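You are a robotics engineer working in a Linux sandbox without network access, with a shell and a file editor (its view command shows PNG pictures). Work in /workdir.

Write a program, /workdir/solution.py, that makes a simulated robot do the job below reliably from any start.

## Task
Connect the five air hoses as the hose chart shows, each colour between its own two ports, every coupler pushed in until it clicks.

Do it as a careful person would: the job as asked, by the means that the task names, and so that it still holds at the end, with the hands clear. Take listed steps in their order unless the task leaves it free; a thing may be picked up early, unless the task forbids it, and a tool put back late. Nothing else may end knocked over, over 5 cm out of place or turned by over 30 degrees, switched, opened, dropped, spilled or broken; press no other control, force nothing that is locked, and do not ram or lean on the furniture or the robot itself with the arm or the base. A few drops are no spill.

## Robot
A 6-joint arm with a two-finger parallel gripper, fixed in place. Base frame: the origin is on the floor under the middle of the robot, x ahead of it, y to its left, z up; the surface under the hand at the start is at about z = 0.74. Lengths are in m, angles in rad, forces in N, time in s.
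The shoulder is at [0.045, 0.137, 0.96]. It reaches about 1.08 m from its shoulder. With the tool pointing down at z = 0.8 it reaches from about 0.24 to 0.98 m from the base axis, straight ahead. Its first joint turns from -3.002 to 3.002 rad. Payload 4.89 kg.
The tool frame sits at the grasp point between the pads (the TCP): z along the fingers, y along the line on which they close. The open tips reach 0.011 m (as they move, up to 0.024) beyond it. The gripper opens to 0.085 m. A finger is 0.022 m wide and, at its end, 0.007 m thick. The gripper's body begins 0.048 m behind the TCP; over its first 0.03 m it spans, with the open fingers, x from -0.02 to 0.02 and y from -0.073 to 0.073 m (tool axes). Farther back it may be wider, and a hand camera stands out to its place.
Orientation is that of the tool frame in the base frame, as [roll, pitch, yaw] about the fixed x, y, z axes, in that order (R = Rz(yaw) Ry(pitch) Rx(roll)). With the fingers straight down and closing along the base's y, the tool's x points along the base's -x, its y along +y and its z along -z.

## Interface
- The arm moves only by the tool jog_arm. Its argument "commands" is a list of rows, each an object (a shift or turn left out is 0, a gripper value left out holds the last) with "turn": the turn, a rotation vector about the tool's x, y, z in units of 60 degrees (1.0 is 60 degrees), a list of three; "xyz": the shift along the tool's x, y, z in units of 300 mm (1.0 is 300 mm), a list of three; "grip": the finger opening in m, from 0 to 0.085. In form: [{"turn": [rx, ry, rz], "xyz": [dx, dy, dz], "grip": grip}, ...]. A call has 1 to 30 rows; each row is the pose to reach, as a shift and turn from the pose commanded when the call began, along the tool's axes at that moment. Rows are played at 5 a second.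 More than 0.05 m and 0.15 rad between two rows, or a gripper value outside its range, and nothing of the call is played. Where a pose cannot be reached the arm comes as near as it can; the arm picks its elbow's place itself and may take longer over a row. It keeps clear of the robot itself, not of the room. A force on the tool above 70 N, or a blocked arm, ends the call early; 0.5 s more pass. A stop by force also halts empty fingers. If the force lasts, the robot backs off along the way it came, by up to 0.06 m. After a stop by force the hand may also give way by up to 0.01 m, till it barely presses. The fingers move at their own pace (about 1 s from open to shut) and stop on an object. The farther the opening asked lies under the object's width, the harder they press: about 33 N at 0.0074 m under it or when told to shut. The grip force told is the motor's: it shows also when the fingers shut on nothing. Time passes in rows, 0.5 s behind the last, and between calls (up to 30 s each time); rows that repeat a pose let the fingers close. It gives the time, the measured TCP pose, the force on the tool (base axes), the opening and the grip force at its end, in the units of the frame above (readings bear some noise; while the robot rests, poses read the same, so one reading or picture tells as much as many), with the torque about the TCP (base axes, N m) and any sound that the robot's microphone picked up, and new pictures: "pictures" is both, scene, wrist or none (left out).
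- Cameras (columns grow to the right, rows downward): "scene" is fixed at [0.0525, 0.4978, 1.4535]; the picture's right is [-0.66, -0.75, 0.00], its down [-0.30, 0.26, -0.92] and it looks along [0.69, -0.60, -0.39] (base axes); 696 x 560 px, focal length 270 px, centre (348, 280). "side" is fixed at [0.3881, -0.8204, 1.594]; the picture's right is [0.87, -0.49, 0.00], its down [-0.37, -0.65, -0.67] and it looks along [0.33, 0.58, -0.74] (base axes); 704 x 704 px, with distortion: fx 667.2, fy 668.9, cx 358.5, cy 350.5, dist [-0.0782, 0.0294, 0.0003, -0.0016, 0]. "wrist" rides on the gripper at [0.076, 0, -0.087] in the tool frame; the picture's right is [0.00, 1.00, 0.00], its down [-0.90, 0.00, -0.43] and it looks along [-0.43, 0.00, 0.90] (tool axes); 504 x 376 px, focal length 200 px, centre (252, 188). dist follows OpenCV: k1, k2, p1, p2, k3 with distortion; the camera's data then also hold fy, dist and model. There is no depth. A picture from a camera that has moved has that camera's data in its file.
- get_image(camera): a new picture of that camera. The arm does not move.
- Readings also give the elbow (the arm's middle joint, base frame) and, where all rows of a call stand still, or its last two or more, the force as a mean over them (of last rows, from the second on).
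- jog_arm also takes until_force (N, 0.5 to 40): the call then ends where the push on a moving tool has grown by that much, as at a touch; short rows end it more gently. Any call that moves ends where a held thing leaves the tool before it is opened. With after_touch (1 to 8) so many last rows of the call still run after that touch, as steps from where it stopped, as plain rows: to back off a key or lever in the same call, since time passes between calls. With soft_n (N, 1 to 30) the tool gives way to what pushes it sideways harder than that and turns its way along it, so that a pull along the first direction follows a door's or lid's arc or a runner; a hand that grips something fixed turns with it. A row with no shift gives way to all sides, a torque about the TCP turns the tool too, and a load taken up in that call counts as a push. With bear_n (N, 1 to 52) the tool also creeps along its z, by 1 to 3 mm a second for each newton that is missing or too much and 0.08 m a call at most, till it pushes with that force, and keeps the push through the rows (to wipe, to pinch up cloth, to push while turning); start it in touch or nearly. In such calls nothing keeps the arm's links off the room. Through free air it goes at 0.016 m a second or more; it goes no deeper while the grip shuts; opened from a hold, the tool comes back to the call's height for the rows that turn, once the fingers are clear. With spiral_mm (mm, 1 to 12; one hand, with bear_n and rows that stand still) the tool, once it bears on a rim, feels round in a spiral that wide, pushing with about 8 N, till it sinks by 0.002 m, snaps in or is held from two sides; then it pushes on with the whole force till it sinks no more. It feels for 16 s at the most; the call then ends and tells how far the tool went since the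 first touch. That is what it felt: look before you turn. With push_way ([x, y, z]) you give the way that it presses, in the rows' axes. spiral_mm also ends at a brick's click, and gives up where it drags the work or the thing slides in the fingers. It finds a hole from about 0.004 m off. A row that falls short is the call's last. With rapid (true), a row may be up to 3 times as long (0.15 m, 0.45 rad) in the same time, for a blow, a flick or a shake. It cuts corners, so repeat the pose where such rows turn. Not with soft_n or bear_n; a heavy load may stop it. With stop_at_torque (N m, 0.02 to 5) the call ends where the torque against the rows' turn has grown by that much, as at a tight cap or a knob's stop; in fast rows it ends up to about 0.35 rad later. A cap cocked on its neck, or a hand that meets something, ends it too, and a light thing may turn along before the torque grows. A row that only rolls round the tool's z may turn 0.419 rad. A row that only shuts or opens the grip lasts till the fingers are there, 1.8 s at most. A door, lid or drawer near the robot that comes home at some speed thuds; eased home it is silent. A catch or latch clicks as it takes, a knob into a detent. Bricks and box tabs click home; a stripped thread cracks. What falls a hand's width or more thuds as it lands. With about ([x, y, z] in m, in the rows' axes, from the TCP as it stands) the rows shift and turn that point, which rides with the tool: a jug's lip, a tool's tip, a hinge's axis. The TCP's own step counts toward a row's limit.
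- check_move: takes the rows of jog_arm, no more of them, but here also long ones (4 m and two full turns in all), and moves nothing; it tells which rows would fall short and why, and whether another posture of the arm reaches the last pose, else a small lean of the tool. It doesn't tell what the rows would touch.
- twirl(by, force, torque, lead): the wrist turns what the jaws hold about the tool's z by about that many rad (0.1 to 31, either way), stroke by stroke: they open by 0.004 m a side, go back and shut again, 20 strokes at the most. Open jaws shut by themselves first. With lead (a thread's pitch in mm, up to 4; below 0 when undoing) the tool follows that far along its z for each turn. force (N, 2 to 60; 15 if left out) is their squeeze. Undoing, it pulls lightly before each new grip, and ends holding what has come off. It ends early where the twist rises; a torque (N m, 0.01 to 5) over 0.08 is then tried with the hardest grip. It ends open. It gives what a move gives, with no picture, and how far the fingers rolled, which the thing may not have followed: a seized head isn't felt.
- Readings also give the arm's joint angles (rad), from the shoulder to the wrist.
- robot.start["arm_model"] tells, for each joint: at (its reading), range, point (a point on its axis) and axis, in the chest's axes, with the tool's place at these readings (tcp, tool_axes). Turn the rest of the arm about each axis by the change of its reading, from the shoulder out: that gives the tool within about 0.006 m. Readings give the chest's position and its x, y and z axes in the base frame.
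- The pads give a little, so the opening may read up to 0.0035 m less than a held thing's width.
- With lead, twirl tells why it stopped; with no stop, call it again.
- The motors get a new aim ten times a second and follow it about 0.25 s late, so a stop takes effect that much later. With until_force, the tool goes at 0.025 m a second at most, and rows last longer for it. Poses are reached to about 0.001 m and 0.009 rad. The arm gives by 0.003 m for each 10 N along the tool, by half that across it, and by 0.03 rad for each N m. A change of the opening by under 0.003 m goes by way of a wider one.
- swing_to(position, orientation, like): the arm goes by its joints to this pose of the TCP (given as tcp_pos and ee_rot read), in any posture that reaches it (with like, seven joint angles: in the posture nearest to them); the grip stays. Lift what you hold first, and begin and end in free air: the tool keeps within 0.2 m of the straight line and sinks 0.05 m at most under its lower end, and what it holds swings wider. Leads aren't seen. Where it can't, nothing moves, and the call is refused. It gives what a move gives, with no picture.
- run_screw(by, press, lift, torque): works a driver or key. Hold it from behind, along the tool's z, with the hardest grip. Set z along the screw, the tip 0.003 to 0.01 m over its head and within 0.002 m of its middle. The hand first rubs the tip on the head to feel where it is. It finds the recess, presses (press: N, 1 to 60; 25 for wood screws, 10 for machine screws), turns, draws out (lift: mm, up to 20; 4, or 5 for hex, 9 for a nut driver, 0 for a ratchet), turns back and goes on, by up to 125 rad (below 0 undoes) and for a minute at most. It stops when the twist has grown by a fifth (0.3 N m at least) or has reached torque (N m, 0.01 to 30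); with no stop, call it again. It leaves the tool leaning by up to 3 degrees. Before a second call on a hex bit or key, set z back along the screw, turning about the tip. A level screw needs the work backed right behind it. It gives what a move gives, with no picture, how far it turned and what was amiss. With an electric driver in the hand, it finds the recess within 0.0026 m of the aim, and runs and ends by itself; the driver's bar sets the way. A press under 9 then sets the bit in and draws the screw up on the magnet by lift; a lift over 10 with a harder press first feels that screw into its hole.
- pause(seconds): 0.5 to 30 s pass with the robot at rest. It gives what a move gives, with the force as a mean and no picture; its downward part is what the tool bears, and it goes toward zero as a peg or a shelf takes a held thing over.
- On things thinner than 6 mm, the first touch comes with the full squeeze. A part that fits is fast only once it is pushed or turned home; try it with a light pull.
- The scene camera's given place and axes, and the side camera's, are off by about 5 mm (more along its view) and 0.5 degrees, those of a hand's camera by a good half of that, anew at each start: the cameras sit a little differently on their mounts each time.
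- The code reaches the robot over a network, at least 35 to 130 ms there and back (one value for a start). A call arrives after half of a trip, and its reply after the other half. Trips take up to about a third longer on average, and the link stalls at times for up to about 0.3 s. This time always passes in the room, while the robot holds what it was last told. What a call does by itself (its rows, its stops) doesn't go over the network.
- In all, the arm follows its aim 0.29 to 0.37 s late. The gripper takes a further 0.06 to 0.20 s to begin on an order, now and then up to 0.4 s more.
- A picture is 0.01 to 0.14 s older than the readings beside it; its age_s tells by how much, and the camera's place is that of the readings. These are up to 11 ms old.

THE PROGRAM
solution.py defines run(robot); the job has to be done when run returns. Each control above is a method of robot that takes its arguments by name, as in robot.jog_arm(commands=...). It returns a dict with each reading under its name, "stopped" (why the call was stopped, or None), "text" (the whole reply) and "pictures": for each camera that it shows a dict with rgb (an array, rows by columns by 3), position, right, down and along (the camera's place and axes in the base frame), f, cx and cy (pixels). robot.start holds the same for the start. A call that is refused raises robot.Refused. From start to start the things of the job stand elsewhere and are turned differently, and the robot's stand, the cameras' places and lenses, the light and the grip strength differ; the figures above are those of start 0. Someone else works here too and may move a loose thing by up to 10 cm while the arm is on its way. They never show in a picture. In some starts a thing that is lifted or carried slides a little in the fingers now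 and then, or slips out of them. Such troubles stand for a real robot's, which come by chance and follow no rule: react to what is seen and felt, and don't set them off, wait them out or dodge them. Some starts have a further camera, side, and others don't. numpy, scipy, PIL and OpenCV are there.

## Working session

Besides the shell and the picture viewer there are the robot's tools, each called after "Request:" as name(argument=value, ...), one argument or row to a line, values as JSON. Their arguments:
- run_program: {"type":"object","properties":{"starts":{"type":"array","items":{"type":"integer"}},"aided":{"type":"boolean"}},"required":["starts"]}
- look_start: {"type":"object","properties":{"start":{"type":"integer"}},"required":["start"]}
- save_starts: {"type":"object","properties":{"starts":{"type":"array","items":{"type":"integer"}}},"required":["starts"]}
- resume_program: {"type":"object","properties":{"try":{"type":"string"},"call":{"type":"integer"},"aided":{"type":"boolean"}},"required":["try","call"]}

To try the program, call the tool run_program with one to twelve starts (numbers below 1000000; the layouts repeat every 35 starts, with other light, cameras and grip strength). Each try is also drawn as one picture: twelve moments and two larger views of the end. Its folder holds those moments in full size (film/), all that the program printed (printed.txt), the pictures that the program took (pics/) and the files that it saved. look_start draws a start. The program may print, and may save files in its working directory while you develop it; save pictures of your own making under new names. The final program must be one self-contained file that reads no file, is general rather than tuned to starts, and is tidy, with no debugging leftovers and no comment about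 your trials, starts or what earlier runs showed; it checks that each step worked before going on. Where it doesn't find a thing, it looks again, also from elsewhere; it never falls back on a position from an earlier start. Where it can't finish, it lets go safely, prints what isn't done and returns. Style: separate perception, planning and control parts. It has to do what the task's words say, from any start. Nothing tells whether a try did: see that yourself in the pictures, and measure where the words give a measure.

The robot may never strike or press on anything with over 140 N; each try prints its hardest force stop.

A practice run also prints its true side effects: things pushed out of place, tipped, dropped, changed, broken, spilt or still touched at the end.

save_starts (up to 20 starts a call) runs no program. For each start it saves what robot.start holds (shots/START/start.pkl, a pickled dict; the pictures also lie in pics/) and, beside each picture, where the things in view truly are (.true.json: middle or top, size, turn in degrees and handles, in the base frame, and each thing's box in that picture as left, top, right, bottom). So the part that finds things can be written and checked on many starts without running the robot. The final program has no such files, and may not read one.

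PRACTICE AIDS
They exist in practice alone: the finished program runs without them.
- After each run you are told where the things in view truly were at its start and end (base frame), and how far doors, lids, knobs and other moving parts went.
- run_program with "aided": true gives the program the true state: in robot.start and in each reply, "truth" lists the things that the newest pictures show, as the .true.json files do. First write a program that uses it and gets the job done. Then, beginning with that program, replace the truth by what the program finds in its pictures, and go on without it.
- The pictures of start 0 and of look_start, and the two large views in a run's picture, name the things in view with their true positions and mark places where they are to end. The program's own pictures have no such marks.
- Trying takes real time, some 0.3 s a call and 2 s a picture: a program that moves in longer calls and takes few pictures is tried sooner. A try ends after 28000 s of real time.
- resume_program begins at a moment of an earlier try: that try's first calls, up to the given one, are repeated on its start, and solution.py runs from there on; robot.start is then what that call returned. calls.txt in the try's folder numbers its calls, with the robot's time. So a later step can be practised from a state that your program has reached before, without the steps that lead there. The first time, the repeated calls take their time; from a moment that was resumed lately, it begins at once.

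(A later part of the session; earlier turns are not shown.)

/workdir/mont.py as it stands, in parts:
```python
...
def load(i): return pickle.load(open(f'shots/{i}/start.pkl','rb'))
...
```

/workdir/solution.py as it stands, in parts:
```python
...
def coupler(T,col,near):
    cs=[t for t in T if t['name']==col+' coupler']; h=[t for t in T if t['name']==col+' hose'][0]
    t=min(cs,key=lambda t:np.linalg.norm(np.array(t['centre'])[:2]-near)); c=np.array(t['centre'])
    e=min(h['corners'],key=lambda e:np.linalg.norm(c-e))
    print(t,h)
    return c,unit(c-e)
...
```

View /workdir/v/a.png

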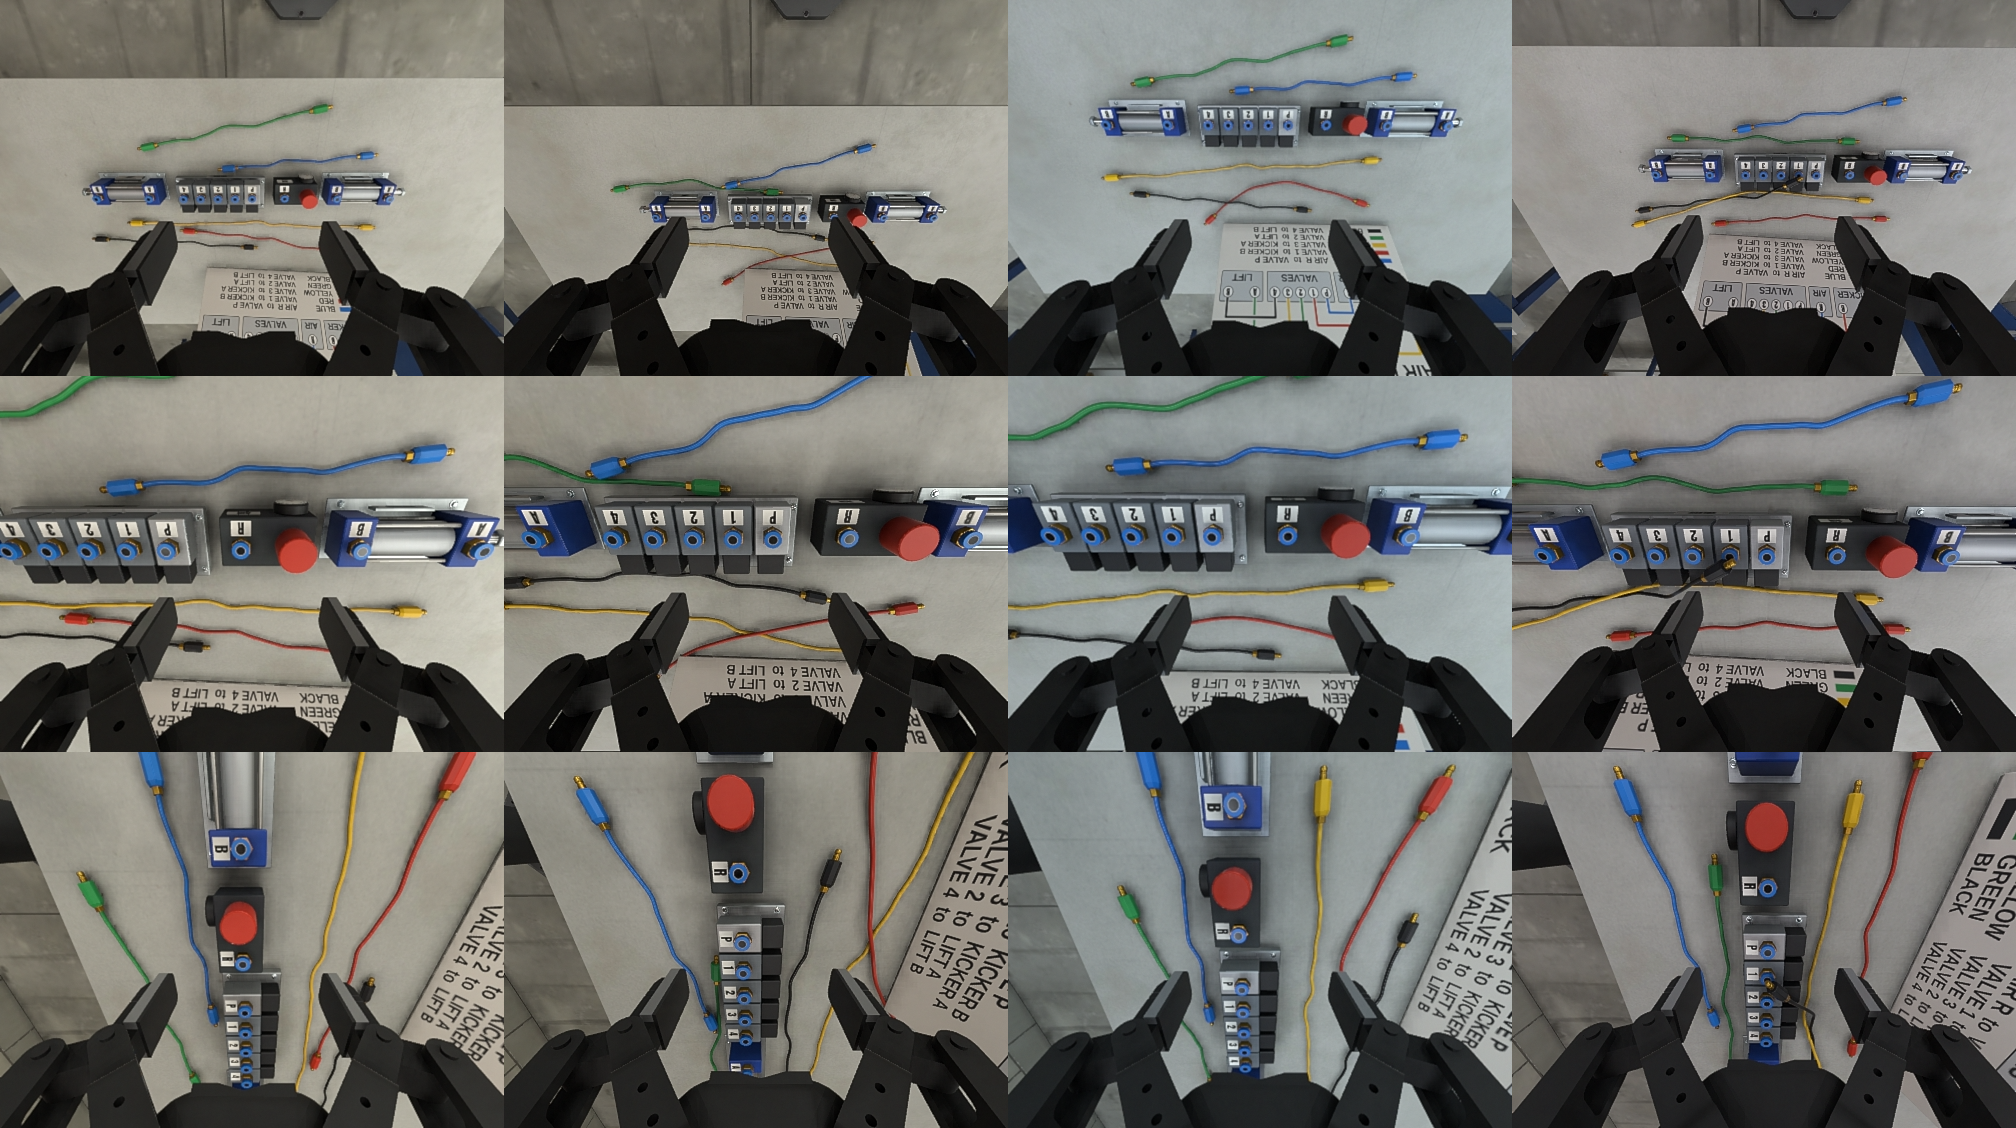

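```bash
cd /workdir; mkdir -p src; cat > src/10_head.py <<'E'
"""Connect five air hoses to the ports that the hose chart names.

A coupler is gripped at a slant, so that the hand can stand it upright and push it into its
port from the side of the row. Everything is located with the wrist camera.
"""
from collections import namedtuple

import cv2
import numpy as np
from scipy import ndimage
from scipy.optimize import least_squares
from scipy.spatial import cKDTree
from scipy.spatial.transform import Rotation

# ======================================================================================
# The parts (lengths in m)
# ======================================================================================

COLOURS = ("blue", "red", "yellow", "green", "black")
PORT_NAMES = ("KICKER A", "KICKER B", "AIR R", "VALVE P", "VALVE 1", "VALVE 2", "VALVE 3",
              "VALVE 4", "LIFT A", "LIFT B")
HOSE_LENGTH = {"blue": 0.26, "red": 0.37, "yellow": 0.54, "green": 0.32, "black": 0.35}
HOSE_RADIUS = 0.0025
NOMINAL_TABLE = 0.74

# The rig's own frame: u along the row from port KICKER A, v across it to the chart, w up.
PORT_HEIGHT = 0.0564
PORTS = np.array([(u, -0.0009 * (u == 0.220), PORT_HEIGHT) for u in
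                  (0.0, 0.110, 0.220, 0.288, 0.324, 0.360, 0.396, 0.432, 0.505, 0.615)])
KNOB_TOP = np.array([0.171, -0.001, 0.072])
RIG_BOXES = 1e-3 * np.array([
    (-14, 124, -28, 15, 0, 48), (-18, 128, -39, 27, 0, 4), (-48, -14, -14, 2, 17, 35),
    (25, 85, -37, -28, 0, 20), (491, 629, -28, 15, 0, 48), (487, 633, -39, 27, 0, 4),
    (629, 663, -14, 2, 17, 35), (530, 590, -37, -28, 0, 20), (145, 238, -30, 15, 0, 48),
    (155, 187, -17, 15, 48, 73), (154, 188, -42, -30, 8, 42), (271, 449, -32, 15, 0, 48),
    (273, 447, 15, 42, 0, 44), (261, 459, -34, 42, 0, 15),
]).reshape(-1, 3, 2)

# A coupler, measured back from the tip of its nipple.
NIPPLE_END, BODY_FLAT_END, BODY_END, NUT_END = 0.011, 0.0355, 0.039, 0.0445
NIPPLE_RADIUS, BODY_RADIUS, NUT_RADIUS = 0.0033, 0.0075, 0.0043
GRIP_AT = 0.025

UP = np.array([0.0, 0.0, 1.0])
FINGERS_DOWN = np.diag([-1.0, 1.0, -1.0])

Pose = namedtuple("Pose", "p R")
Coupler = namedtuple("Coupler", "colour tip axis score")


def unit(v):
    return v / (np.linalg.norm(v, axis=-1, keepdims=True) + 1e-12)


def turn(vector):
    return Rotation.from_rotvec(vector).as_matrix()


def turn_vector(matrix):
    return Rotation.from_matrix(matrix).as_rotvec()


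def across(axis, hint=UP):
    """The unit vector at right angles to the axis that is nearest to the hint."""
    side = hint - axis * (axis @ hint)
    return unit(side if np.linalg.norm(side) > 1e-3 else np.cross(axis, [0.0, 1.0, 0.1]))


def behind_tip(coupler, distance):
    return coupler.tip - np.multiply.outer(distance, coupler.axis)


def box_distance(points, boxes):
    """Signed distance from points to the nearest of some axis-aligned boxes."""
    nearest = np.full(points.shape[:-1], np.inf)
    for box in boxes:
        gap = np.maximum(box[:, 0] - points, points - box[:, 1])
        outside = np.linalg.norm(np.maximum(gap, 0), axis=-1)
        nearest = np.minimum(nearest, outside + np.minimum(gap.max(axis=-1), 0))
    return nearest


class Rig:
    """Where the row of cylinders and valves stands."""

    def __init__(self, origin, yaw):
        self.origin, self.yaw = np.array(origin, float), yaw
        self.axes = turn(UP * yaw)
        self.along, self.back = self.axes[:, 0], self.axes[:, 1]
        self.table = self.origin[2]
        self.ports = self.to_base(PORTS)

    def to_base(self, points):
        return self.origin + np.asarray(points) @ self.axes.T

    def to_rig(self, points):
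        return (points - self.origin) @ self.axes

    def distance(self, points):
        return box_distance(self.to_rig(points), RIG_BOXES)

    def hides(self, eye, points, shrink=0.002):
        """Whether the rig stands between the eye and each point."""
        start = self.to_rig(eye)
        ray = self.to_rig(points) - start + 1e-9
        hidden = np.zeros(points.shape[:-1], bool)
        for box in RIG_BOXES:
            a, b = (box[:, 0] + shrink - start) / ray, (box[:, 1] - shrink - start) / ray
            enter, leave = np.minimum(a, b).max(axis=-1), np.maximum(a, b).min(axis=-1)
            hidden |= (enter < leave) & (enter < 1)
        return hidden


E
cat > src/20_view.py <<'E'
# ======================================================================================
# Perception
# ======================================================================================

def ramp(value, low, high):
    return np.clip((value - low) / (high - low), 0, 1)


def sample(image, pixels, outside=0.0):
    """Bilinear look-up of an image at pixel positions of any shape."""
    flat = pixels.reshape(-1, 2).astype(np.float32)
    padded = np.resize(flat, (-(-len(flat) // 1024), 1024, 2))
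    values = cv2.remap(image, padded, None, cv2.INTER_LINEAR, borderValue=(outside,) * 4)
    values = values.reshape((-1,) + image.shape[2:])[:len(flat)]
    return values.reshape(pixels.shape[:-1] + image.shape[2:])


class Mount:
    """How the wrist camera truly sits, against its given place, and the light's colour."""

    def __init__(self):
        self.shift, self.twist, self.white = np.zeros(3), np.eye(3), None


class View:
    """One picture of the wrist camera."""

    def __init__(self, picture, tool, opening, mount):
        self.rgb, self.tool, self.opening, self.mount = picture["rgb"], tool, opening, mount
        self.given = Pose(np.array(picture["position"], float),
                          np.array([picture[key] for key in ("right", "down", "along")]).T)
        self.f = picture["f"]
        self.centre = np.array([picture["cx"], picture["cy"]]) - 0.5
        self._maps = None

    @property
    def camera(self):
        return Pose(self.given.p + self.given.R @ self.mount.shift, self.given.R @ self.mount.twist)

    def depth(self, points):
        eye, axes = self.camera
        return (points - eye) @ axes[:, 2]

    def project(self, points):
        eye, axes = self.camera
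        local = (points - eye) @ axes
        pixels = local[..., :2] * (self.f / np.maximum(local[..., 2:], 1e-3)) + self.centre
        return np.clip(pixels, -5000, 5000)

    def rays(self, pixels):
        flat = (np.asarray(pixels, float) - self.centre) / self.f
        return np.concatenate([flat, np.ones_like(flat[..., :1])], axis=-1) @ self.camera.R.T

    def on_level(self, pixels, height):
        rays, eye = self.rays(pixels), self.camera.p
        return eye + rays * ((height - eye[2]) / rays[..., 2:])

    @property
    def maps(self):
        if self._maps is None:
            self._maps = colour_maps(self.rgb, self.mount.white)
        return self._maps


def table_colour(view):
    """The colour of the bare table: the commonest of the paler greys."""
    pixels = view.rgb[:view.rgb.shape[0] * 3 // 5].reshape(-1, 3).astype(np.float32)
    level = pixels.mean(axis=1)
    pale = (level > np.percentile(level, 55)) & (level < np.percentile(level, 90))
    return np.median(pixels[pale], axis=0)


def colour_maps(rgb, white):
    """For each colour, how surely (0 to 1) each pixel shows it."""
    image = rgb.astype(np.float32) / white.astype(np.float32)
    r, g, b = image[..., 0], image[..., 1], image[..., 2]
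    top = image.max(axis=2) + 0.12
    return {
        "blue": ramp(np.minimum(b - r, 2.6 * (g - r)) / top, 0.2, 0.45) * ramp((b - g) / top, 0.05, 0.15),
        "navy": ramp((b - g) / top, 0.2, 0.35),
        "red": ramp((r - g) / top, 0.2, 0.42) * ramp((g - b) / top, 0.24, 0.14),
        "green": ramp((g - np.maximum(r, b)) / top, 0.08, 0.25),
        "gold": ramp((g - b) / top, 0.12, 0.3) * ramp((r - g) / top, -0.08, 0.02),
        "black": ramp(top - 0.12, 0.62, 0.44) * ramp((top - 0.12 - image.min(axis=2)) / top, 0.28, 0.16),
    }


def find_rig(view):
    """The rig's rough place, from its red knob, blue port rings and cylinder caps, or None."""
    rings = cv2.GaussianBlur(view.maps["blue"], (0, 0), 1.5)
    navy = cv2.GaussianBlur(view.maps["navy"], (0, 0), 1.5)
    caps = np.array([(u + du, v, 0.048) for u in PORTS[[0, 1, 8, 9], 0]
                     for du in (-0.011, 0.011) for v in (-0.024, 0.011)])
    _, _, stats, middles = cv2.connectedComponentsWithStats((view.maps["red"] > 0.5).astype(np.uint8))
    steps = np.arange(-0.016, 0.0161, 0.002)
    shifts = np.array([(dx, dy, 0) for dx in steps for dy in steps])
    best, best_score = None, 0.3
    for middle in middles[1:][stats[1:, cv2.CC_STAT_AREA] > 30]:
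        knob = view.on_level(middle, NOMINAL_TABLE + KNOB_TOP[2] - 0.005)
        knob[2] = NOMINAL_TABLE + KNOB_TOP[2]
        for yaw in np.radians(np.arange(-150, -30, 0.5)):
            axes = turn(UP * yaw)
            origins = (knob - axes @ KNOB_TOP + shifts)[:, None]
            score = (sample(rings, view.project(origins + PORTS @ axes.T)).mean(axis=1)
                     + 0.4 * sample(navy, view.project(origins + caps @ axes.T)).mean(axis=1))
            if score.max() > best_score:
                best, best_score = Rig(origins[score.argmax(), 0], yaw), score.max()
    return best


def find_ring(view, port, reach):
    """The pixel of the middle of the port ring within reach of the expected place, or None."""
    cell, half = 0.0004, 18
    span = np.arange(-half - round(reach / cell), half + round(reach / cell) + 1) * cell
    grid = port + np.stack(np.broadcast_arrays(span[None, :], span[:, None], 0.0), axis=-1)
    pixels = view.project(grid)
    if view.depth(port) > 0.3 or pixels.min() < 0 or np.any(pixels > view.rgb.shape[1::-1]):
        return None
    patch = sample(view.rgb.astype(np.float32) / view.mount.white.astype(np.float32), pixels)
    blueness = np.minimum(patch[..., 2] - patch[..., 0], 2.2 * (patch[..., 1] - patch[..., 0]))
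    blueness /= patch[..., 2] + 0.15
    radius = np.hypot(*np.mgrid[-half:half + 1, -half:half + 1]) * cell
    pattern = ramp(radius, 0.0035, 0.0051).astype(np.float32)
    match = cv2.matchTemplate(blueness, pattern, cv2.TM_CCOEFF_NORMED, mask=(radius < 0.0063).astype(np.uint8))
    match = np.nan_to_num(match, posinf=0, neginf=0)
    row, col = np.unravel_index(match.argmax(), match.shape)
    if match[row, col] < 0.8 or not (0 < row < len(match) - 1 and 0 < col < len(match) - 1):
        return None
    if blueness[row:row + 2 * half + 1, col:col + 2 * half + 1][abs(radius - 0.0056) < 0.0006].mean() < 0.2:
        return None
    fine = [0.5 * (a - c) / (a - 2 * b + c)
            for a, b, c in (match[row, col - 1:col + 2], match[row - 1:row + 2, col])]
    return view.project(grid[row + half, col + half] + cell * np.array(fine + [0]))


def calibrate(views, rig, mount):
    """Fits the rig's place and the camera's mount to the rings; None if too few are seen."""
    state = np.r_[rig.origin, rig.yaw, mount.shift, turn_vector(mount.twist)]

    def apply(x):
        mount.shift, mount.twist = x[4:7], turn(x[7:10])
        return Rig(x[:3], x[3])

    def misfit(x):
        ports = apply(x).ports
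        errors = [view.project(ports[port]) - pixel for view, port, pixel in seen]
        return np.r_[np.ravel(errors), x[4:7] / 0.03, x[7:10] / 0.05]

    for reach in (0.012, 0.005, 0.002):
        seen = [(view, i, find_ring(view, port, reach)) for view in views for i, port in enumerate(rig.ports)]
        seen = [entry for entry in seen if entry[2] is not None]
        if len(seen) < 10 or len({id(entry[0]) for entry in seen}) < 3:
            return None
        for scale in (2.0, 0.3):
            fit = least_squares(misfit, state, loss="cauchy", f_scale=scale, x_scale=1e-3)
            state = fit.x
        rig = apply(state)
    return rig if np.median(np.abs(fit.fun)) < 0.4 else None


E
cat > src/50_kin.py <<'E'
# ======================================================================================
# Planning
# ======================================================================================

class Kinematics:
    """The arm's posture (elbow up, wrist outward) for a pose of the tool."""

    def __init__(self, start):
        model = start["arm_model"]
        points, axes = np.array(model["point"]), np.array(model["axis"])

        def in_plane(v):
            return np.linalg.norm(v - axes[1] * (v @ axes[1]))

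        self.shoulder = np.array(start["chest position"]) + points[0]
        self.upper_arm, self.forearm = in_plane(points[3] - points[1]), in_plane(points[4] - points[3])
        self.offset = (points[5] - points[0]) @ axes[1]
        self.wrist = abs((points[6] - points[5]) @ axes[5])
        self.hand = (np.array(model["tcp"]) - points[5]) @ axes[6]
        self.spin_limit = model["range"][6][1] - 0.08

    def angles(self, pose):
        """The arm's heading and the hand's pitch, side lean and spin."""
        x, y, _ = pose.p - self.hand * pose.R[:, 2] - self.shoulder
        heading = np.arctan2(y, x) - np.arcsin(min(1.0, self.offset / np.hypot(x, y)))
        m = turn(-UP * heading) @ pose.R @ FINGERS_DOWN
        return np.array([heading, np.arctan2(m[0, 2], m[2, 2]), -np.arcsin(np.clip(m[1, 2], -1, 1)),
                         np.arctan2(m[1, 0], m[1, 1])])

    def joints(self, pose):
        """The elbow, the forearm's end, the wrist's bend and its centre; None out of reach."""
        heading, pitch, lean, spin = self.angles(pose)
        if abs(spin) > self.spin_limit or abs(lean) > 1.2 or not -1.6 < pitch < 1.0:
            return None
        ahead, left, _ = turn(UP * heading).T
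        centre = pose.p - self.hand * pose.R[:, 2]
        bend = centre + self.wrist * unit(np.cross(left, pose.R[:, 2]))
        end = bend - self.offset * left
        span = np.linalg.norm(end - self.shoulder)
        if not 0.25 < span < self.upper_arm + self.forearm - 0.012:
            return None
        way = (end - self.shoulder) / span
        along = (span ** 2 + self.upper_arm ** 2 - self.forearm ** 2) / (2 * span)
        elbow = self.shoulder + way * along + np.cross(way, left) * np.sqrt(self.upper_arm ** 2 - along ** 2)
        return elbow, end, bend, centre

    def between(self, start, goal, step=0.04, turn_step=0.13):
        """Poses from start (left out) to goal that turn the wrist within its limits."""
        first, last = self.angles(start), self.angles(goal)
        count = max(1, int(np.ceil(np.linalg.norm(goal.p - start.p) / step)))
        while True:
            shares = np.linspace(0, 1, count + 1)[:, None]
            angles = first + (last - first) * shares
            turns = Rotation.from_euler("Z", angles[:, :1]) * Rotation.from_euler("YXZ", angles[:, 1:])
            largest = (turns[:-1].inv() * turns[1:]).magnitude().max()
            if largest <= turn_step:
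                break
            count = max(count + 1, int(count * largest / turn_step))
        places = start.p + (goal.p - start.p) * shares
        return [Pose(p, R @ FINGERS_DOWN) for p, R in zip(places[1:], turns.as_matrix()[1:])]


def aim_camera(camera_in_tool, eye, target, heading=0.0, lift=0.3):
    """The tool pose that puts the camera at eye, with the target above the fingers in the picture."""
    level = turn(UP * heading) @ FINGERS_DOWN @ camera_in_tool.R
    sight, wanted = level @ np.array([0, -np.sin(lift), np.cos(lift)]), unit(target - eye)
    swing = unit(np.cross(sight, wanted)) * np.arccos(np.clip(sight @ wanted, -1, 1))
    R = turn(swing) @ level @ camera_in_tool.R.T
    return Pose(eye - R @ camera_in_tool.p, R)


E
cat > src/70_arm.py <<'E'
# ======================================================================================
# Control
# ======================================================================================

class Arm:
    """Moves the tool along lists of poses and keeps the newest readings."""

    def __init__(self, robot):
        self.robot, self.kinematics, self.mount = robot, Kinematics(robot.start), Mount()
        self.clicks = 0
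        self._note(robot.start)
        given = View(robot.start["pictures"]["wrist"], self.pose, self.opening, self.mount).given
        self.camera_in_tool = Pose(self.pose.R.T @ (given.p - self.pose.p), self.pose.R.T @ given.R)

    def _note(self, reply):
        self.pose = Pose(np.array(reply["tcp_pos"]), Rotation.from_euler("xyz", reply["ee_rot"]).as_matrix())
        self.opening = reply["opening"]
        self.force = np.array(reply.get("mean force", reply["wrist_force"]))
        self.stopped = reply["stopped"]
        self.clicks += any(word in str(reply.get("heard", "")) for word in ("snap", "click"))

    def follow(self, poses, grip=None, **options):
        """Plays the poses; False if the arm was stopped on the way."""
        for first in range(0, len(poses), 30):
            p, R = self.pose
            rows = [{"xyz": (R.T @ (pose.p - p) / 0.3).tolist(),
                     "turn": (turn_vector(R.T @ pose.R) / (np.pi / 3)).tolist()}
                    for pose in poses[first:first + 30]]
            if grip is not None:
                rows = [dict(row, grip=float(grip)) for row in rows]
            self._note(self.robot.jog_arm(commands=rows, **options))
            if self.stopped:
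                return False
        return True

    def move(self, *goals, step=0.04, rest=0, grip=None, **options):
        poses = [self.pose]
        for goal in goals:
            poses += self.kinematics.between(poses[-1], goal, step)
        return self.follow(poses[1:] + poses[-1:] * rest, grip, **options)

    def shift(self, way, **options):
        return self.move(Pose(self.pose.p + way, self.pose.R), **options)

    def set_grip(self, width):
        self.follow([self.pose] * 4, width)

    def look(self):
        self._note(self.robot.pause(seconds=0.5))
        picture = self.robot.get_image(camera="wrist")["pictures"]["wrist"]
        return View(picture, self.pose, self.opening, self.mount)


E
cat > build.sh <<'E'
#!/bin/bash
# build.sh [dev tail]: solution.py = src parts (+ dev tail)
cat src/*.py > sol.py
cat sol.py $@ > solution.py
E
chmod +x build.sh
cat > dev_log.py <<'E'


import pickle as _pk
class Spy:
    def __init__(s, robot):
        s.robot=robot; s.start=robot.start; s.Refused=robot.Refused; s.log=[]; s.last={k:v for k,v in robot.start.items() if k!='pictures'}; s.tag=''; s.n=0
    def __getattr__(s, name):
        def call(**kw):
            r=getattr(s.robot,name)(**kw); s.n+=1
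            if 'tcp_pos' in r: s.last={k:v for k,v in r.items() if k!='pictures'}
            if r.get('pictures'):
                e=dict(s.last); e.update(pictures=r['pictures'],truth=r.get('truth'),tag=s.tag,call=s.n); s.log.append(e)
            return r
        return call
    def save(s):
        for e in s.log:
            for p in e['pictures'].values():
                if 'rgb' in p and p['rgb'].ndim==3: p['png']=cv2.imencode('.png',p['rgb'])[1]; p.pop('rgb')
        _pk.dump({'start':{k:v for k,v in s.start.items() if k!='pictures'},'log':s.log},open('log.pkl','wb'))
E
cat > dev_survey.py <<'E'


def run(robot):
    robot=Spy(robot); arm=Arm(robot); K=arm.kinematics
    def see(eye,target,heading=0.0,tag=''):
        for k in range(30):
            pose=aim_camera(arm.camera_in_tool,eye,target,heading)
            if K.joints(pose) is not None: break
            eye=eye-0.01*unit(eye-K.shoulder)*[1,1,0]
        arm.move(pose); robot.tag=tag
        print(tag,k,np.round(arm.pose.p-pose.p,4),arm.stopped,np.round(K.joints(pose)[0]-robot.last['elbow'],3),np.round(K.angles(pose),2),robot.last['joint angles'])
        return arm.look()
    v=see(np.array([0.6,-0.2,1.22]),np.array([0.66,-0.2,0.74]),tag='over')
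    arm.mount.white=table_colour(v); rig=find_rig(v); print(rig.origin,np.degrees(rig.yaw))
    B=lambda *p: rig.to_base(p)
    see(B(0.25,-0.1,0.40),B(0.25,0.32,0.13),tag='chart')
    V=[see(B(0.11,-0.04,0.22),B(0.11,0,0.056),0,'cal'),
       see(B(0.25,0.0,0.22),B(0.33,0,0.056),-1.5,'cal'),
       see(B(0.36,-0.13,0.16),B(0.36,0,0.056),0,'cal'),
       see(B(0.53,-0.03,0.22),B(0.53,0,0.056),0,'cal'),
       see(B(0.44,0.0,0.22),B(0.36,0,0.056),1.3,'cal')]
    r=calibrate(V,rig,arm.mount); print(r and (r.origin,np.degrees(r.yaw)),arm.mount.shift)
    for u,v,t in ((0.58,-0.18,-0.03),(0.31,-0.18,-0.03),(0.04,-0.18,-0.03),(0.04,0.0,0),(0.31,0.0,0),(0.58,0.0,0),(0.58,0.14,0.1),(0.31,0.14,0.1),(0.04,0.14,0.1)):
        see(B(u,v,0.36),B(u,t,0),0,'area')
    robot.save()
E
./build.sh dev_log.py dev_survey.py; cat > t_rig.py <<'E'
from sol import *
import pickle,time
for s in (0,10,23,30):
    L=pickle.load(open(f'runs/004_start{s}/log.pkl','rb'))
    m=Mount(); V=[View(e['pictures']['wrist'],None,0.085,m) for e in L]
    m.white=table_colour(V[0]); t=time.time(); rig=find_rig(V[0]); print(m.white,rig.origin,np.degrees(rig.yaw),time.time()-t)
    r=calibrate(V[1:],rig,m); print(r.origin,np.degrees(r.yaw),m.shift*1e3,np.degrees(turn_vector(m.twist)),time.time()-t)
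E
python3 t_rig.py
```

```text
[167. 163. 150.] [0.72771839 0.06883121 0.74      ] -90.0 0.7719748020172119
[0.72713304 0.07047137 0.74009944] -90.00688830405849 [ 2.4949894  -0.07268743  2.45265657] [-0.02500898 -0.09697165  0.03752648] 4.077483415603638
[158. 154. 144.] [0.77260574 0.17168495 0.74      ] -90.0 1.130697250366211
[0.77776104 0.16907923 0.74028338] -90.0247632846617 [-1.41796687  2.47118801  0.35349925] [ 0.00196123 -0.11920292  0.0690985 ] 4.172068119049072
[159. 167. 168.] [0.57817283 0.1207779  0.74      ] -90.0 2.30133056640625
[0.57763837 0.12028035 0.73977522] -89.96943866408384 [-0.25364072  0.03417405 -1.5446308 ] [-0.06630655  0.12056517 -0.23799213] 4.917825698852539
[157. 155. 153.] [0.67320519 0.17380255 0.74      ] -90.0 1.3227097988128662
[0.67662582 0.169539   0.74026561] -89.97934756498424 [-2.98179007  1.50189525 -6.80352064] [-0.28018169 -0.07904766 -0.29447288] 4.148042440414429
```

Request:
run_program(
  starts=[4,10,12,14,24,27,29,30,32,34],
  aided=true,
)

```text
start 4: the program ran to its end; ended at 64 s after 48 calls; force stops 0; side effects: none; picture: runs/006_start4/film.png
truly, at the start (base frame, m): blue hose middle [0.611, -0.224, 0.745]; blue coupler middle [0.66, -0.078, 0.747], turned 155.0 degrees; blue coupler middle [0.557, -0.368, 0.748], turned -112.0 degrees; red hose middle [0.791, -0.178, 0.752]; red coupler middle [0.806, 0.029, 0.747], turned -5.0 degrees; red coupler middle [0.764, -0.383, 0.749], turned 163.0 degrees; yellow hose middle [0.838, -0.168, 0.743]; yellow coupler middle [0.863, 0.122, 0.747], turned -179.0 degrees; yellow coupler middle [0.791, -0.457, 0.747], turned 176.0 degrees; green hose middle [0.573, -0.247, 0.744]; green coupler middle [0.57, -0.064, 0.747], turned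 179.0 degrees; green coupler middle [0.575, -0.431, 0.747], turned 177.0 degrees; black hose middle [0.824, -0.239, 0.745]; black coupler middle [0.788, -0.044, 0.747], turned -176.0 degrees; black coupler middle [0.855, -0.435, 0.747], turned -177.0 degrees
truly, at the end (base frame, m): blue hose middle [0.611, -0.224, 0.745]; blue coupler middle [0.66, -0.078, 0.747], turned 155.0 degrees; blue coupler middle [0.557, -0.368, 0.748], turned -112.0 degrees; red hose middle [0.791, -0.178, 0.752]; red coupler middle [0.806, 0.029, 0.747], turned -5.0 degrees; red coupler middle [0.764, -0.383, 0.749], turned 163.0 degrees; yellow hose middle [0.838, -0.168, 0.743]; yellow coupler middle [0.863, 0.122, 0.747], turned -179.0 degrees; yellow coupler middle [0.791, -0.457, 0.747], turned 176.0 degrees; green hose middle [0.573, -0.247, 0.744]; green coupler middle [0.57, -0.064, 0.747], turned 179.0 degrees; green coupler middle [0.575, -0.431, 0.747], turned 177.0 degrees; black hose middle [0.824, -0.239, 0.745]; black coupler middle [0.788, -0.044, 0.747], turned -176.0 degrees; black coupler middle [0.855, -0.435, 0.747], turned -177.0 degrees; hose chart middle [1.023, -0.188, 0.873], turned -93.0 degrees
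over 0 [-0.0016 -0.0014 -0.0014] None [-0.003 -0.006  0.001] [-0.52  0.02 -0.01  0.52] [-0.524, 0.347, 0.0, 1.187, 1.517, 1.578, -0.525]
[0.72849944 0.11598682 0.74      ] -90.0
chart 0 [0.0025 0.001  0.0018] None [-0.004 -0.005  0.001] [-0.52 -0.78  0.39  0.36] [-0.517, 0.166, 0.0, 1.789, 2.735, 1.192, -0.36]
cal 0 [-0.0015  0.0025 -0.0008] None [-0.001 -0.01  -0.001] [-0.19 -0.09  0.02  0.19] [-0.183, 0.597, 0.0, 1.51, 2.199, 1.552, -0.187]
cal 0 [-0.0011 -0.0035  0.0013] None [-0.001 -0.005  0.001] [-0.43 -0.13 -0.28 -1.06] [-0.433, 0.595, 0.0, 1.487, 2.213, 1.85, 1.054]
cal 0 [ 0.002  -0.0001 -0.0007] None [-0.004 -0.005  0.003] [-0.71 -0.61  0.46  0.56] [-0.707, 0.541, 0.0, 1.97, 3.128, 1.114, -0.564]
cal 0 [0.0009 0.0013 0.0001] None [-0.007 -0.004 -0.   ] [-0.69 -0.03  0.03  0.69] [-0.691, 0.908, 0.0, 0.934, 1.862, 1.545, -0.696]
cal 0 [-0.0011 -0.0006 -0.0003] None [-0.004 -0.005 -0.001] [-0.59  0.21  0.24  1.93] [-0.588, 0.712, 0.0, 1.197, 1.695, 1.335, -1.934]
(array([0.72632539, 0.11944372, 0.73958533]), np.float64(-89.98454274170093)) [ 6.73942371e-05 -4.62877810e-05  1.61912183e-03]
area 0 [-0.      0.0012 -0.0014] None [-0.006 -0.005  0.001] [-0.92 -0.15  0.2   0.9 ] [-0.918, 0.503, 0.0, 1.272, 1.923, 1.367, -0.904]
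area 0 [ 0.0006 -0.0014 -0.0008] None [-0.007 -0.005  0.003] [-0.6  -0.21  0.14  0.58] [-0.595, 0.18, 0.0, 1.73, 2.121, 1.435, -0.585]
area 0 [-0.0023  0.0017 -0.0005] None [-0.001 -0.008  0.   ] [-0.11 -0.25  0.03  0.11] [-0.108, 0.11, 0.0, 1.822, 2.183, 1.545, -0.106]
area 0 [-0.0016  0.0003  0.0017] None [ 0.002 -0.007 -0.002] [-0.08  0.14 -0.01  0.08] [-0.079, 0.681, 0.0, 0.972, 1.508, 1.573, -0.077]
area 0 [0.0043 0.0008 0.0013] None [-0.009 -0.006  0.001] [-0.42  0.13 -0.06  0.41] [-0.412, 0.761, 0.0, 0.838, 1.464, 1.634, -0.415]
area 3 [-0.0022 -0.0026 -0.0011] None [-0.002 -0.005 -0.003] [-0.7   0.03 -0.08  0.69] [-0.703, 1.0, 0.0, 0.412, 1.379, 1.649, -0.693]
area 13 [ 0.0007  0.0011 -0.001 ] None [-0.004 -0.007  0.   ] [-0.61 -0.14 -0.11  0.6 ] [-0.611, 0.993, 0.0, 0.447, 1.574, 1.684, -0.595]
area 7 [-0.0028  0.0003  0.0032] None [ 0.002 -0.009 -0.005] [-0.36  0.05 -0.06  0.36] [-0.365, 0.939, 0.0, 0.513, 1.407, 1.634, -0.36]
area 5 [ 0.0022 -0.0004 -0.0018] None [-0.001 -0.01   0.003] [-0.08  0.12  0.01  0.08] [-0.077, 1.031, 0.0, 0.342, 1.255, 1.56, -0.077]

start 10: the program ran to its end; ended at 62 s after 48 calls; force stops 0; side effects: none; picture: runs/006_start10/film.png
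truly, at the start (base frame, m): blue hose middle [0.678, -0.136, 0.744]; blue coupler middle [0.633, 0.01, 0.747], turned -162.0 degrees; blue coupler middle [0.72, -0.284, 0.747], turned -166.0 degrees; red hose middle [0.943, -0.129, 0.747]; red coupler middle [0.89, 0.072, 0.747], turned -168.0 degrees; red coupler middle [1.038, -0.311, 0.748], turned 37.0 degrees; yellow hose middle [0.928, -0.207, 0.743]; yellow coupler middle [0.987, 0.079, 0.747], turned 166.0 degrees; yellow coupler middle [0.887, -0.497, 0.747], turned 174.0 degrees; green hose middle [0.722, -0.361, 0.744]; green coupler middle [0.737, -0.179, 0.747], turned 178.0 degrees; green coupler middle [0.729, -0.543, 0.747], turned -167.0 degrees; black hose middle [0.849, -0.247, 0.744]; black coupler middle [0.873, -0.051, 0.747], turned 163.0 degrees; black coupler middle [0.851, -0.445, 0.747], turned -178.0 degrees
truly, at the end (base frame, m): blue hose middle [0.678, -0.136, 0.744]; blue coupler middle [0.633, 0.01, 0.747], turned -162.0 degrees; blue coupler middle [0.72, -0.284, 0.747], turned -166.0 degrees; red hose middle [0.943, -0.129, 0.747]; red coupler middle [0.89, 0.072, 0.747], turned -168.0 degrees; red coupler middle [1.038, -0.311, 0.748], turned 37.0 degrees; yellow hose middle [0.928, -0.207, 0.743]; yellow coupler middle [0.987, 0.079, 0.747], turned 166.0 degrees; yellow coupler middle [0.887, -0.497, 0.747], turned 174.0 degrees; green hose middle [0.722, -0.361, 0.744]; green coupler middle [0.737, -0.179, 0.747], turned 178.0 degrees; green coupler middle [0.729, -0.543, 0.747], turned -167.0 degrees; black hose middle [0.849, -0.247, 0.744]; black coupler middle [0.873, -0.051, 0.747], turned 163.0 degrees; black coupler middle [0.851, -0.445, 0.747], turned -178.0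 degrees; hose chart middle [1.091, -0.05, 0.873], turned -93.0 degrees
over 0 [-0.0009  0.0021 -0.002 ] None [-0.    -0.005  0.001] [-0.52  0.02 -0.01  0.52] [-0.517, 0.344, 0.0, 1.192, 1.518, 1.58, -0.517]
[0.77726658 0.17200352 0.74      ] -90.5
chart 0 [ 0.0011 -0.0001  0.0019] None [-0.003 -0.009  0.003] [-0.38 -0.82  0.28  0.26] [-0.38, 0.25, 0.0, 1.695, 2.761, 1.295, -0.264]
cal 0 [-0.0002  0.002   0.0001] None [-0.001 -0.009 -0.002] [-0.1  -0.09  0.01  0.1 ] [-0.094, 0.705, 0.0, 1.316, 2.114, 1.564, -0.096]
cal 0 [ 0.0001 -0.0021 -0.0007] None [-0.002 -0.008 -0.002] [-0.33 -0.09 -0.3  -1.16] [-0.33, 0.674, 0.0, 1.347, 2.112, 1.864, 1.161]
cal 0 [-0.0013 -0.0007  0.0005] None [-0.002 -0.004  0.   ] [-0.57 -0.67  0.37  0.44] [-0.572, 0.576, 0.0, 1.911, 3.152, 1.204, -0.443]
cal 0 [ 0.0011 -0.0021  0.001 ] None [-0.008 -0.004  0.001] [-0.6  -0.03  0.02  0.6 ] [-0.606, 0.944, 0.0, 0.867, 1.838, 1.55, -0.613]
cal 0 [-0.0002  0.0029 -0.0009] None [-0.002 -0.007 -0.001] [-0.49  0.18  0.26  1.84] [-0.494, 0.763, 0.0, 1.122, 1.7, 1.306, -1.834]
(array([0.77760219, 0.16906798, 0.74045312]), np.float64(-90.0125554559166)) [-0.00141554  0.00251941  0.00011858]
area 0 [-0.0013  0.0001 -0.0002] None [-0.004 -0.002 -0.001] [-0.81 -0.17  0.18  0.8 ] [-0.815, 0.496, 0.0, 1.285, 1.953, 1.391, -0.805]
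area 0 [ 0.0021 -0.001  -0.0009] None [-0.006 -0.007  0.002] [-0.46 -0.22  0.11  0.45] [-0.463, 0.248, 0.0, 1.649, 2.122, 1.468, -0.449]
area 0 [0.0017 0.0011 0.0014] None [-0.001 -0.008  0.003] [ 0.   -0.25 -0.    0.  ] [0.005, 0.255, 0.0, 1.641, 2.142, 1.58, 0.005]
area 0 [0.001  0.0015 0.001 ] None [-0.001 -0.008 -0.   ] [-0.    0.15  0.    0.  ] [0.0, 0.869, 0.0, 0.641, 1.368, 1.567, 0.002]
area 0 [-0.0015  0.      0.0007] None [-0.002 -0.01  -0.   ] [-0.33  0.14 -0.05  0.33] [-0.332, 0.859, 0.0, 0.661, 1.379, 1.616, -0.335]
area 4 [-0.0054 -0.0008  0.0008] None [ 0.003 -0.01  -0.006] [-0.62  0.01 -0.07  0.61] [-0.627, 0.965, 0.0, 0.473, 1.422, 1.641, -0.614]
area 14 [ 0.0032 -0.0004  0.0002] None [-0.007 -0.003  0.004] [-0.55 -0.15 -0.09  0.53] [-0.546, 1.016, 0.0, 0.401, 1.573, 1.662, -0.527]
area 9 [-0.0002  0.0013 -0.0025] None [-0.004 -0.006 -0.002] [-0.3   0.   -0.04  0.29] [-0.295, 0.993, 0.0, 0.426, 1.414, 1.614, -0.297]
area 9 [ 0.0005 -0.0049 -0.0016] None [ 0.002 -0.005 -0.004] [-0.03  0.01  0.04  0.03] [-0.031, 0.995, 0.0, 0.417, 1.398, 1.531, -0.038]

start 12: the program ran to its end; ended at 60 s after 48 calls; force stops 0; side effects: none; picture: runs/006_start12/film.png
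truly, at the start (base frame, m): blue hose middle [0.641, -0.239, 0.744]; blue coupler middle [0.623, -0.086, 0.747], turned -173.0 degrees; blue coupler middle [0.658, -0.391, 0.747], turned -173.0 degrees; red hose middle [0.84, -0.155, 0.745]; red coupler middle [0.861, 0.052, 0.747], turned 117.0 degrees; red coupler middle [0.792, -0.358, 0.748], turned -173.0 degrees; yellow hose middle [0.832, -0.264, 0.743]; yellow coupler middle [0.822, 0.029, 0.747], turned 177.0 degrees; yellow coupler middle [0.84, -0.558, 0.747], turned 178.0 degrees; green hose middle [0.586, -0.353, 0.744]; green coupler middle [0.617, -0.172, 0.747], turned 170.0 degrees; green coupler middle [0.553, -0.534, 0.747], turned 170.0 degrees; black hose middle [0.81, -0.424, 0.743]; black coupler middle [0.783, -0.228, 0.747], turned -178.0 degrees; black coupler middle [0.835, -0.621, 0.747], turned -175.0 degrees
truly, at the end (base frame, m): blue hose middle [0.641, -0.239, 0.744]; blue coupler middle [0.623, -0.086, 0.747], turned -173.0 degrees; blue coupler middle [0.658, -0.391, 0.747], turned -173.0 degrees; red hose middle [0.84, -0.155, 0.745]; red coupler middle [0.861, 0.052, 0.747], turned 117.0 degrees; red coupler middle [0.792, -0.358, 0.748], turned -173.0 degrees; yellow hose middle [0.832, -0.264, 0.743]; yellow coupler middle [0.822, 0.029, 0.747], turned 177.0 degrees; yellow coupler middle [0.84, -0.558, 0.747], turned 178.0 degrees; green hose middle [0.586, -0.353, 0.744]; green coupler middle [0.617, -0.172, 0.747], turned 170.0 degrees; green coupler middle [0.553, -0.534, 0.747], turned 170.0 degrees; black hose middle [0.81, -0.424, 0.743]; black coupler middle [0.783, -0.228, 0.747], turned -178.0 degrees; black coupler middle [0.835, -0.621, 0.747], turned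 -175.0 degrees
over 0 [ 0.0001 -0.0005  0.0006] None [-0.002 -0.006  0.001] [-0.52  0.02 -0.01  0.52] [-0.522, 0.347, 0.0, 1.182, 1.511, 1.578, -0.522]
[0.72617132 0.06788432 0.74      ] -90.0
chart 0 [ 0.0006  0.0008 -0.0006] None [-0.004 -0.007 -0.   ] [-0.6  -0.76  0.44  0.43] [-0.6, 0.185, 0.0, 1.772, 2.716, 1.138, -0.428]
cal 0 [ 0.0003  0.0026 -0.0011] None [-0.004 -0.006 -0.004] [-0.26 -0.09  0.02  0.26] [-0.255, 0.597, 0.0, 1.511, 2.197, 1.543, -0.258]
cal 0 [-0.0023 -0.0006  0.0008] None [-0.001 -0.008 -0.003] [-0.49 -0.14 -0.28 -0.99] [-0.492, 0.62, 0.0, 1.452, 2.211, 1.848, 0.997]
cal 0 [0.0005 0.0004 0.0008] None [-0.005 -0.006  0.001] [-0.78 -0.59  0.5   0.63] [-0.778, 0.56, 0.0, 1.916, 3.06, 1.072, -0.627]
cal 0 [-0.0002 -0.0007 -0.0009] None [-0.004 -0.007  0.002] [-0.74 -0.03  0.02  0.74] [-0.738, 0.972, 0.0, 0.815, 1.812, 1.546, -0.74]
cal 0 [-0.0005 -0.0012  0.0008] None [-0.007 -0.003 -0.002] [-0.64  0.22  0.23  1.99] [-0.646, 0.757, 0.0, 1.114, 1.642, 1.344, -1.991]
(array([0.72751942, 0.06944255, 0.73978936]), np.float64(-90.01739000853341)) [-0.00068168  0.00045164  0.00564477]
area 0 [-0.0005  0.0006  0.0006] None [-0.006 -0.007 -0.002] [-0.96 -0.14  0.2   0.95] [-0.962, 0.572, 0.0, 1.157, 1.88, 1.367, -0.946]
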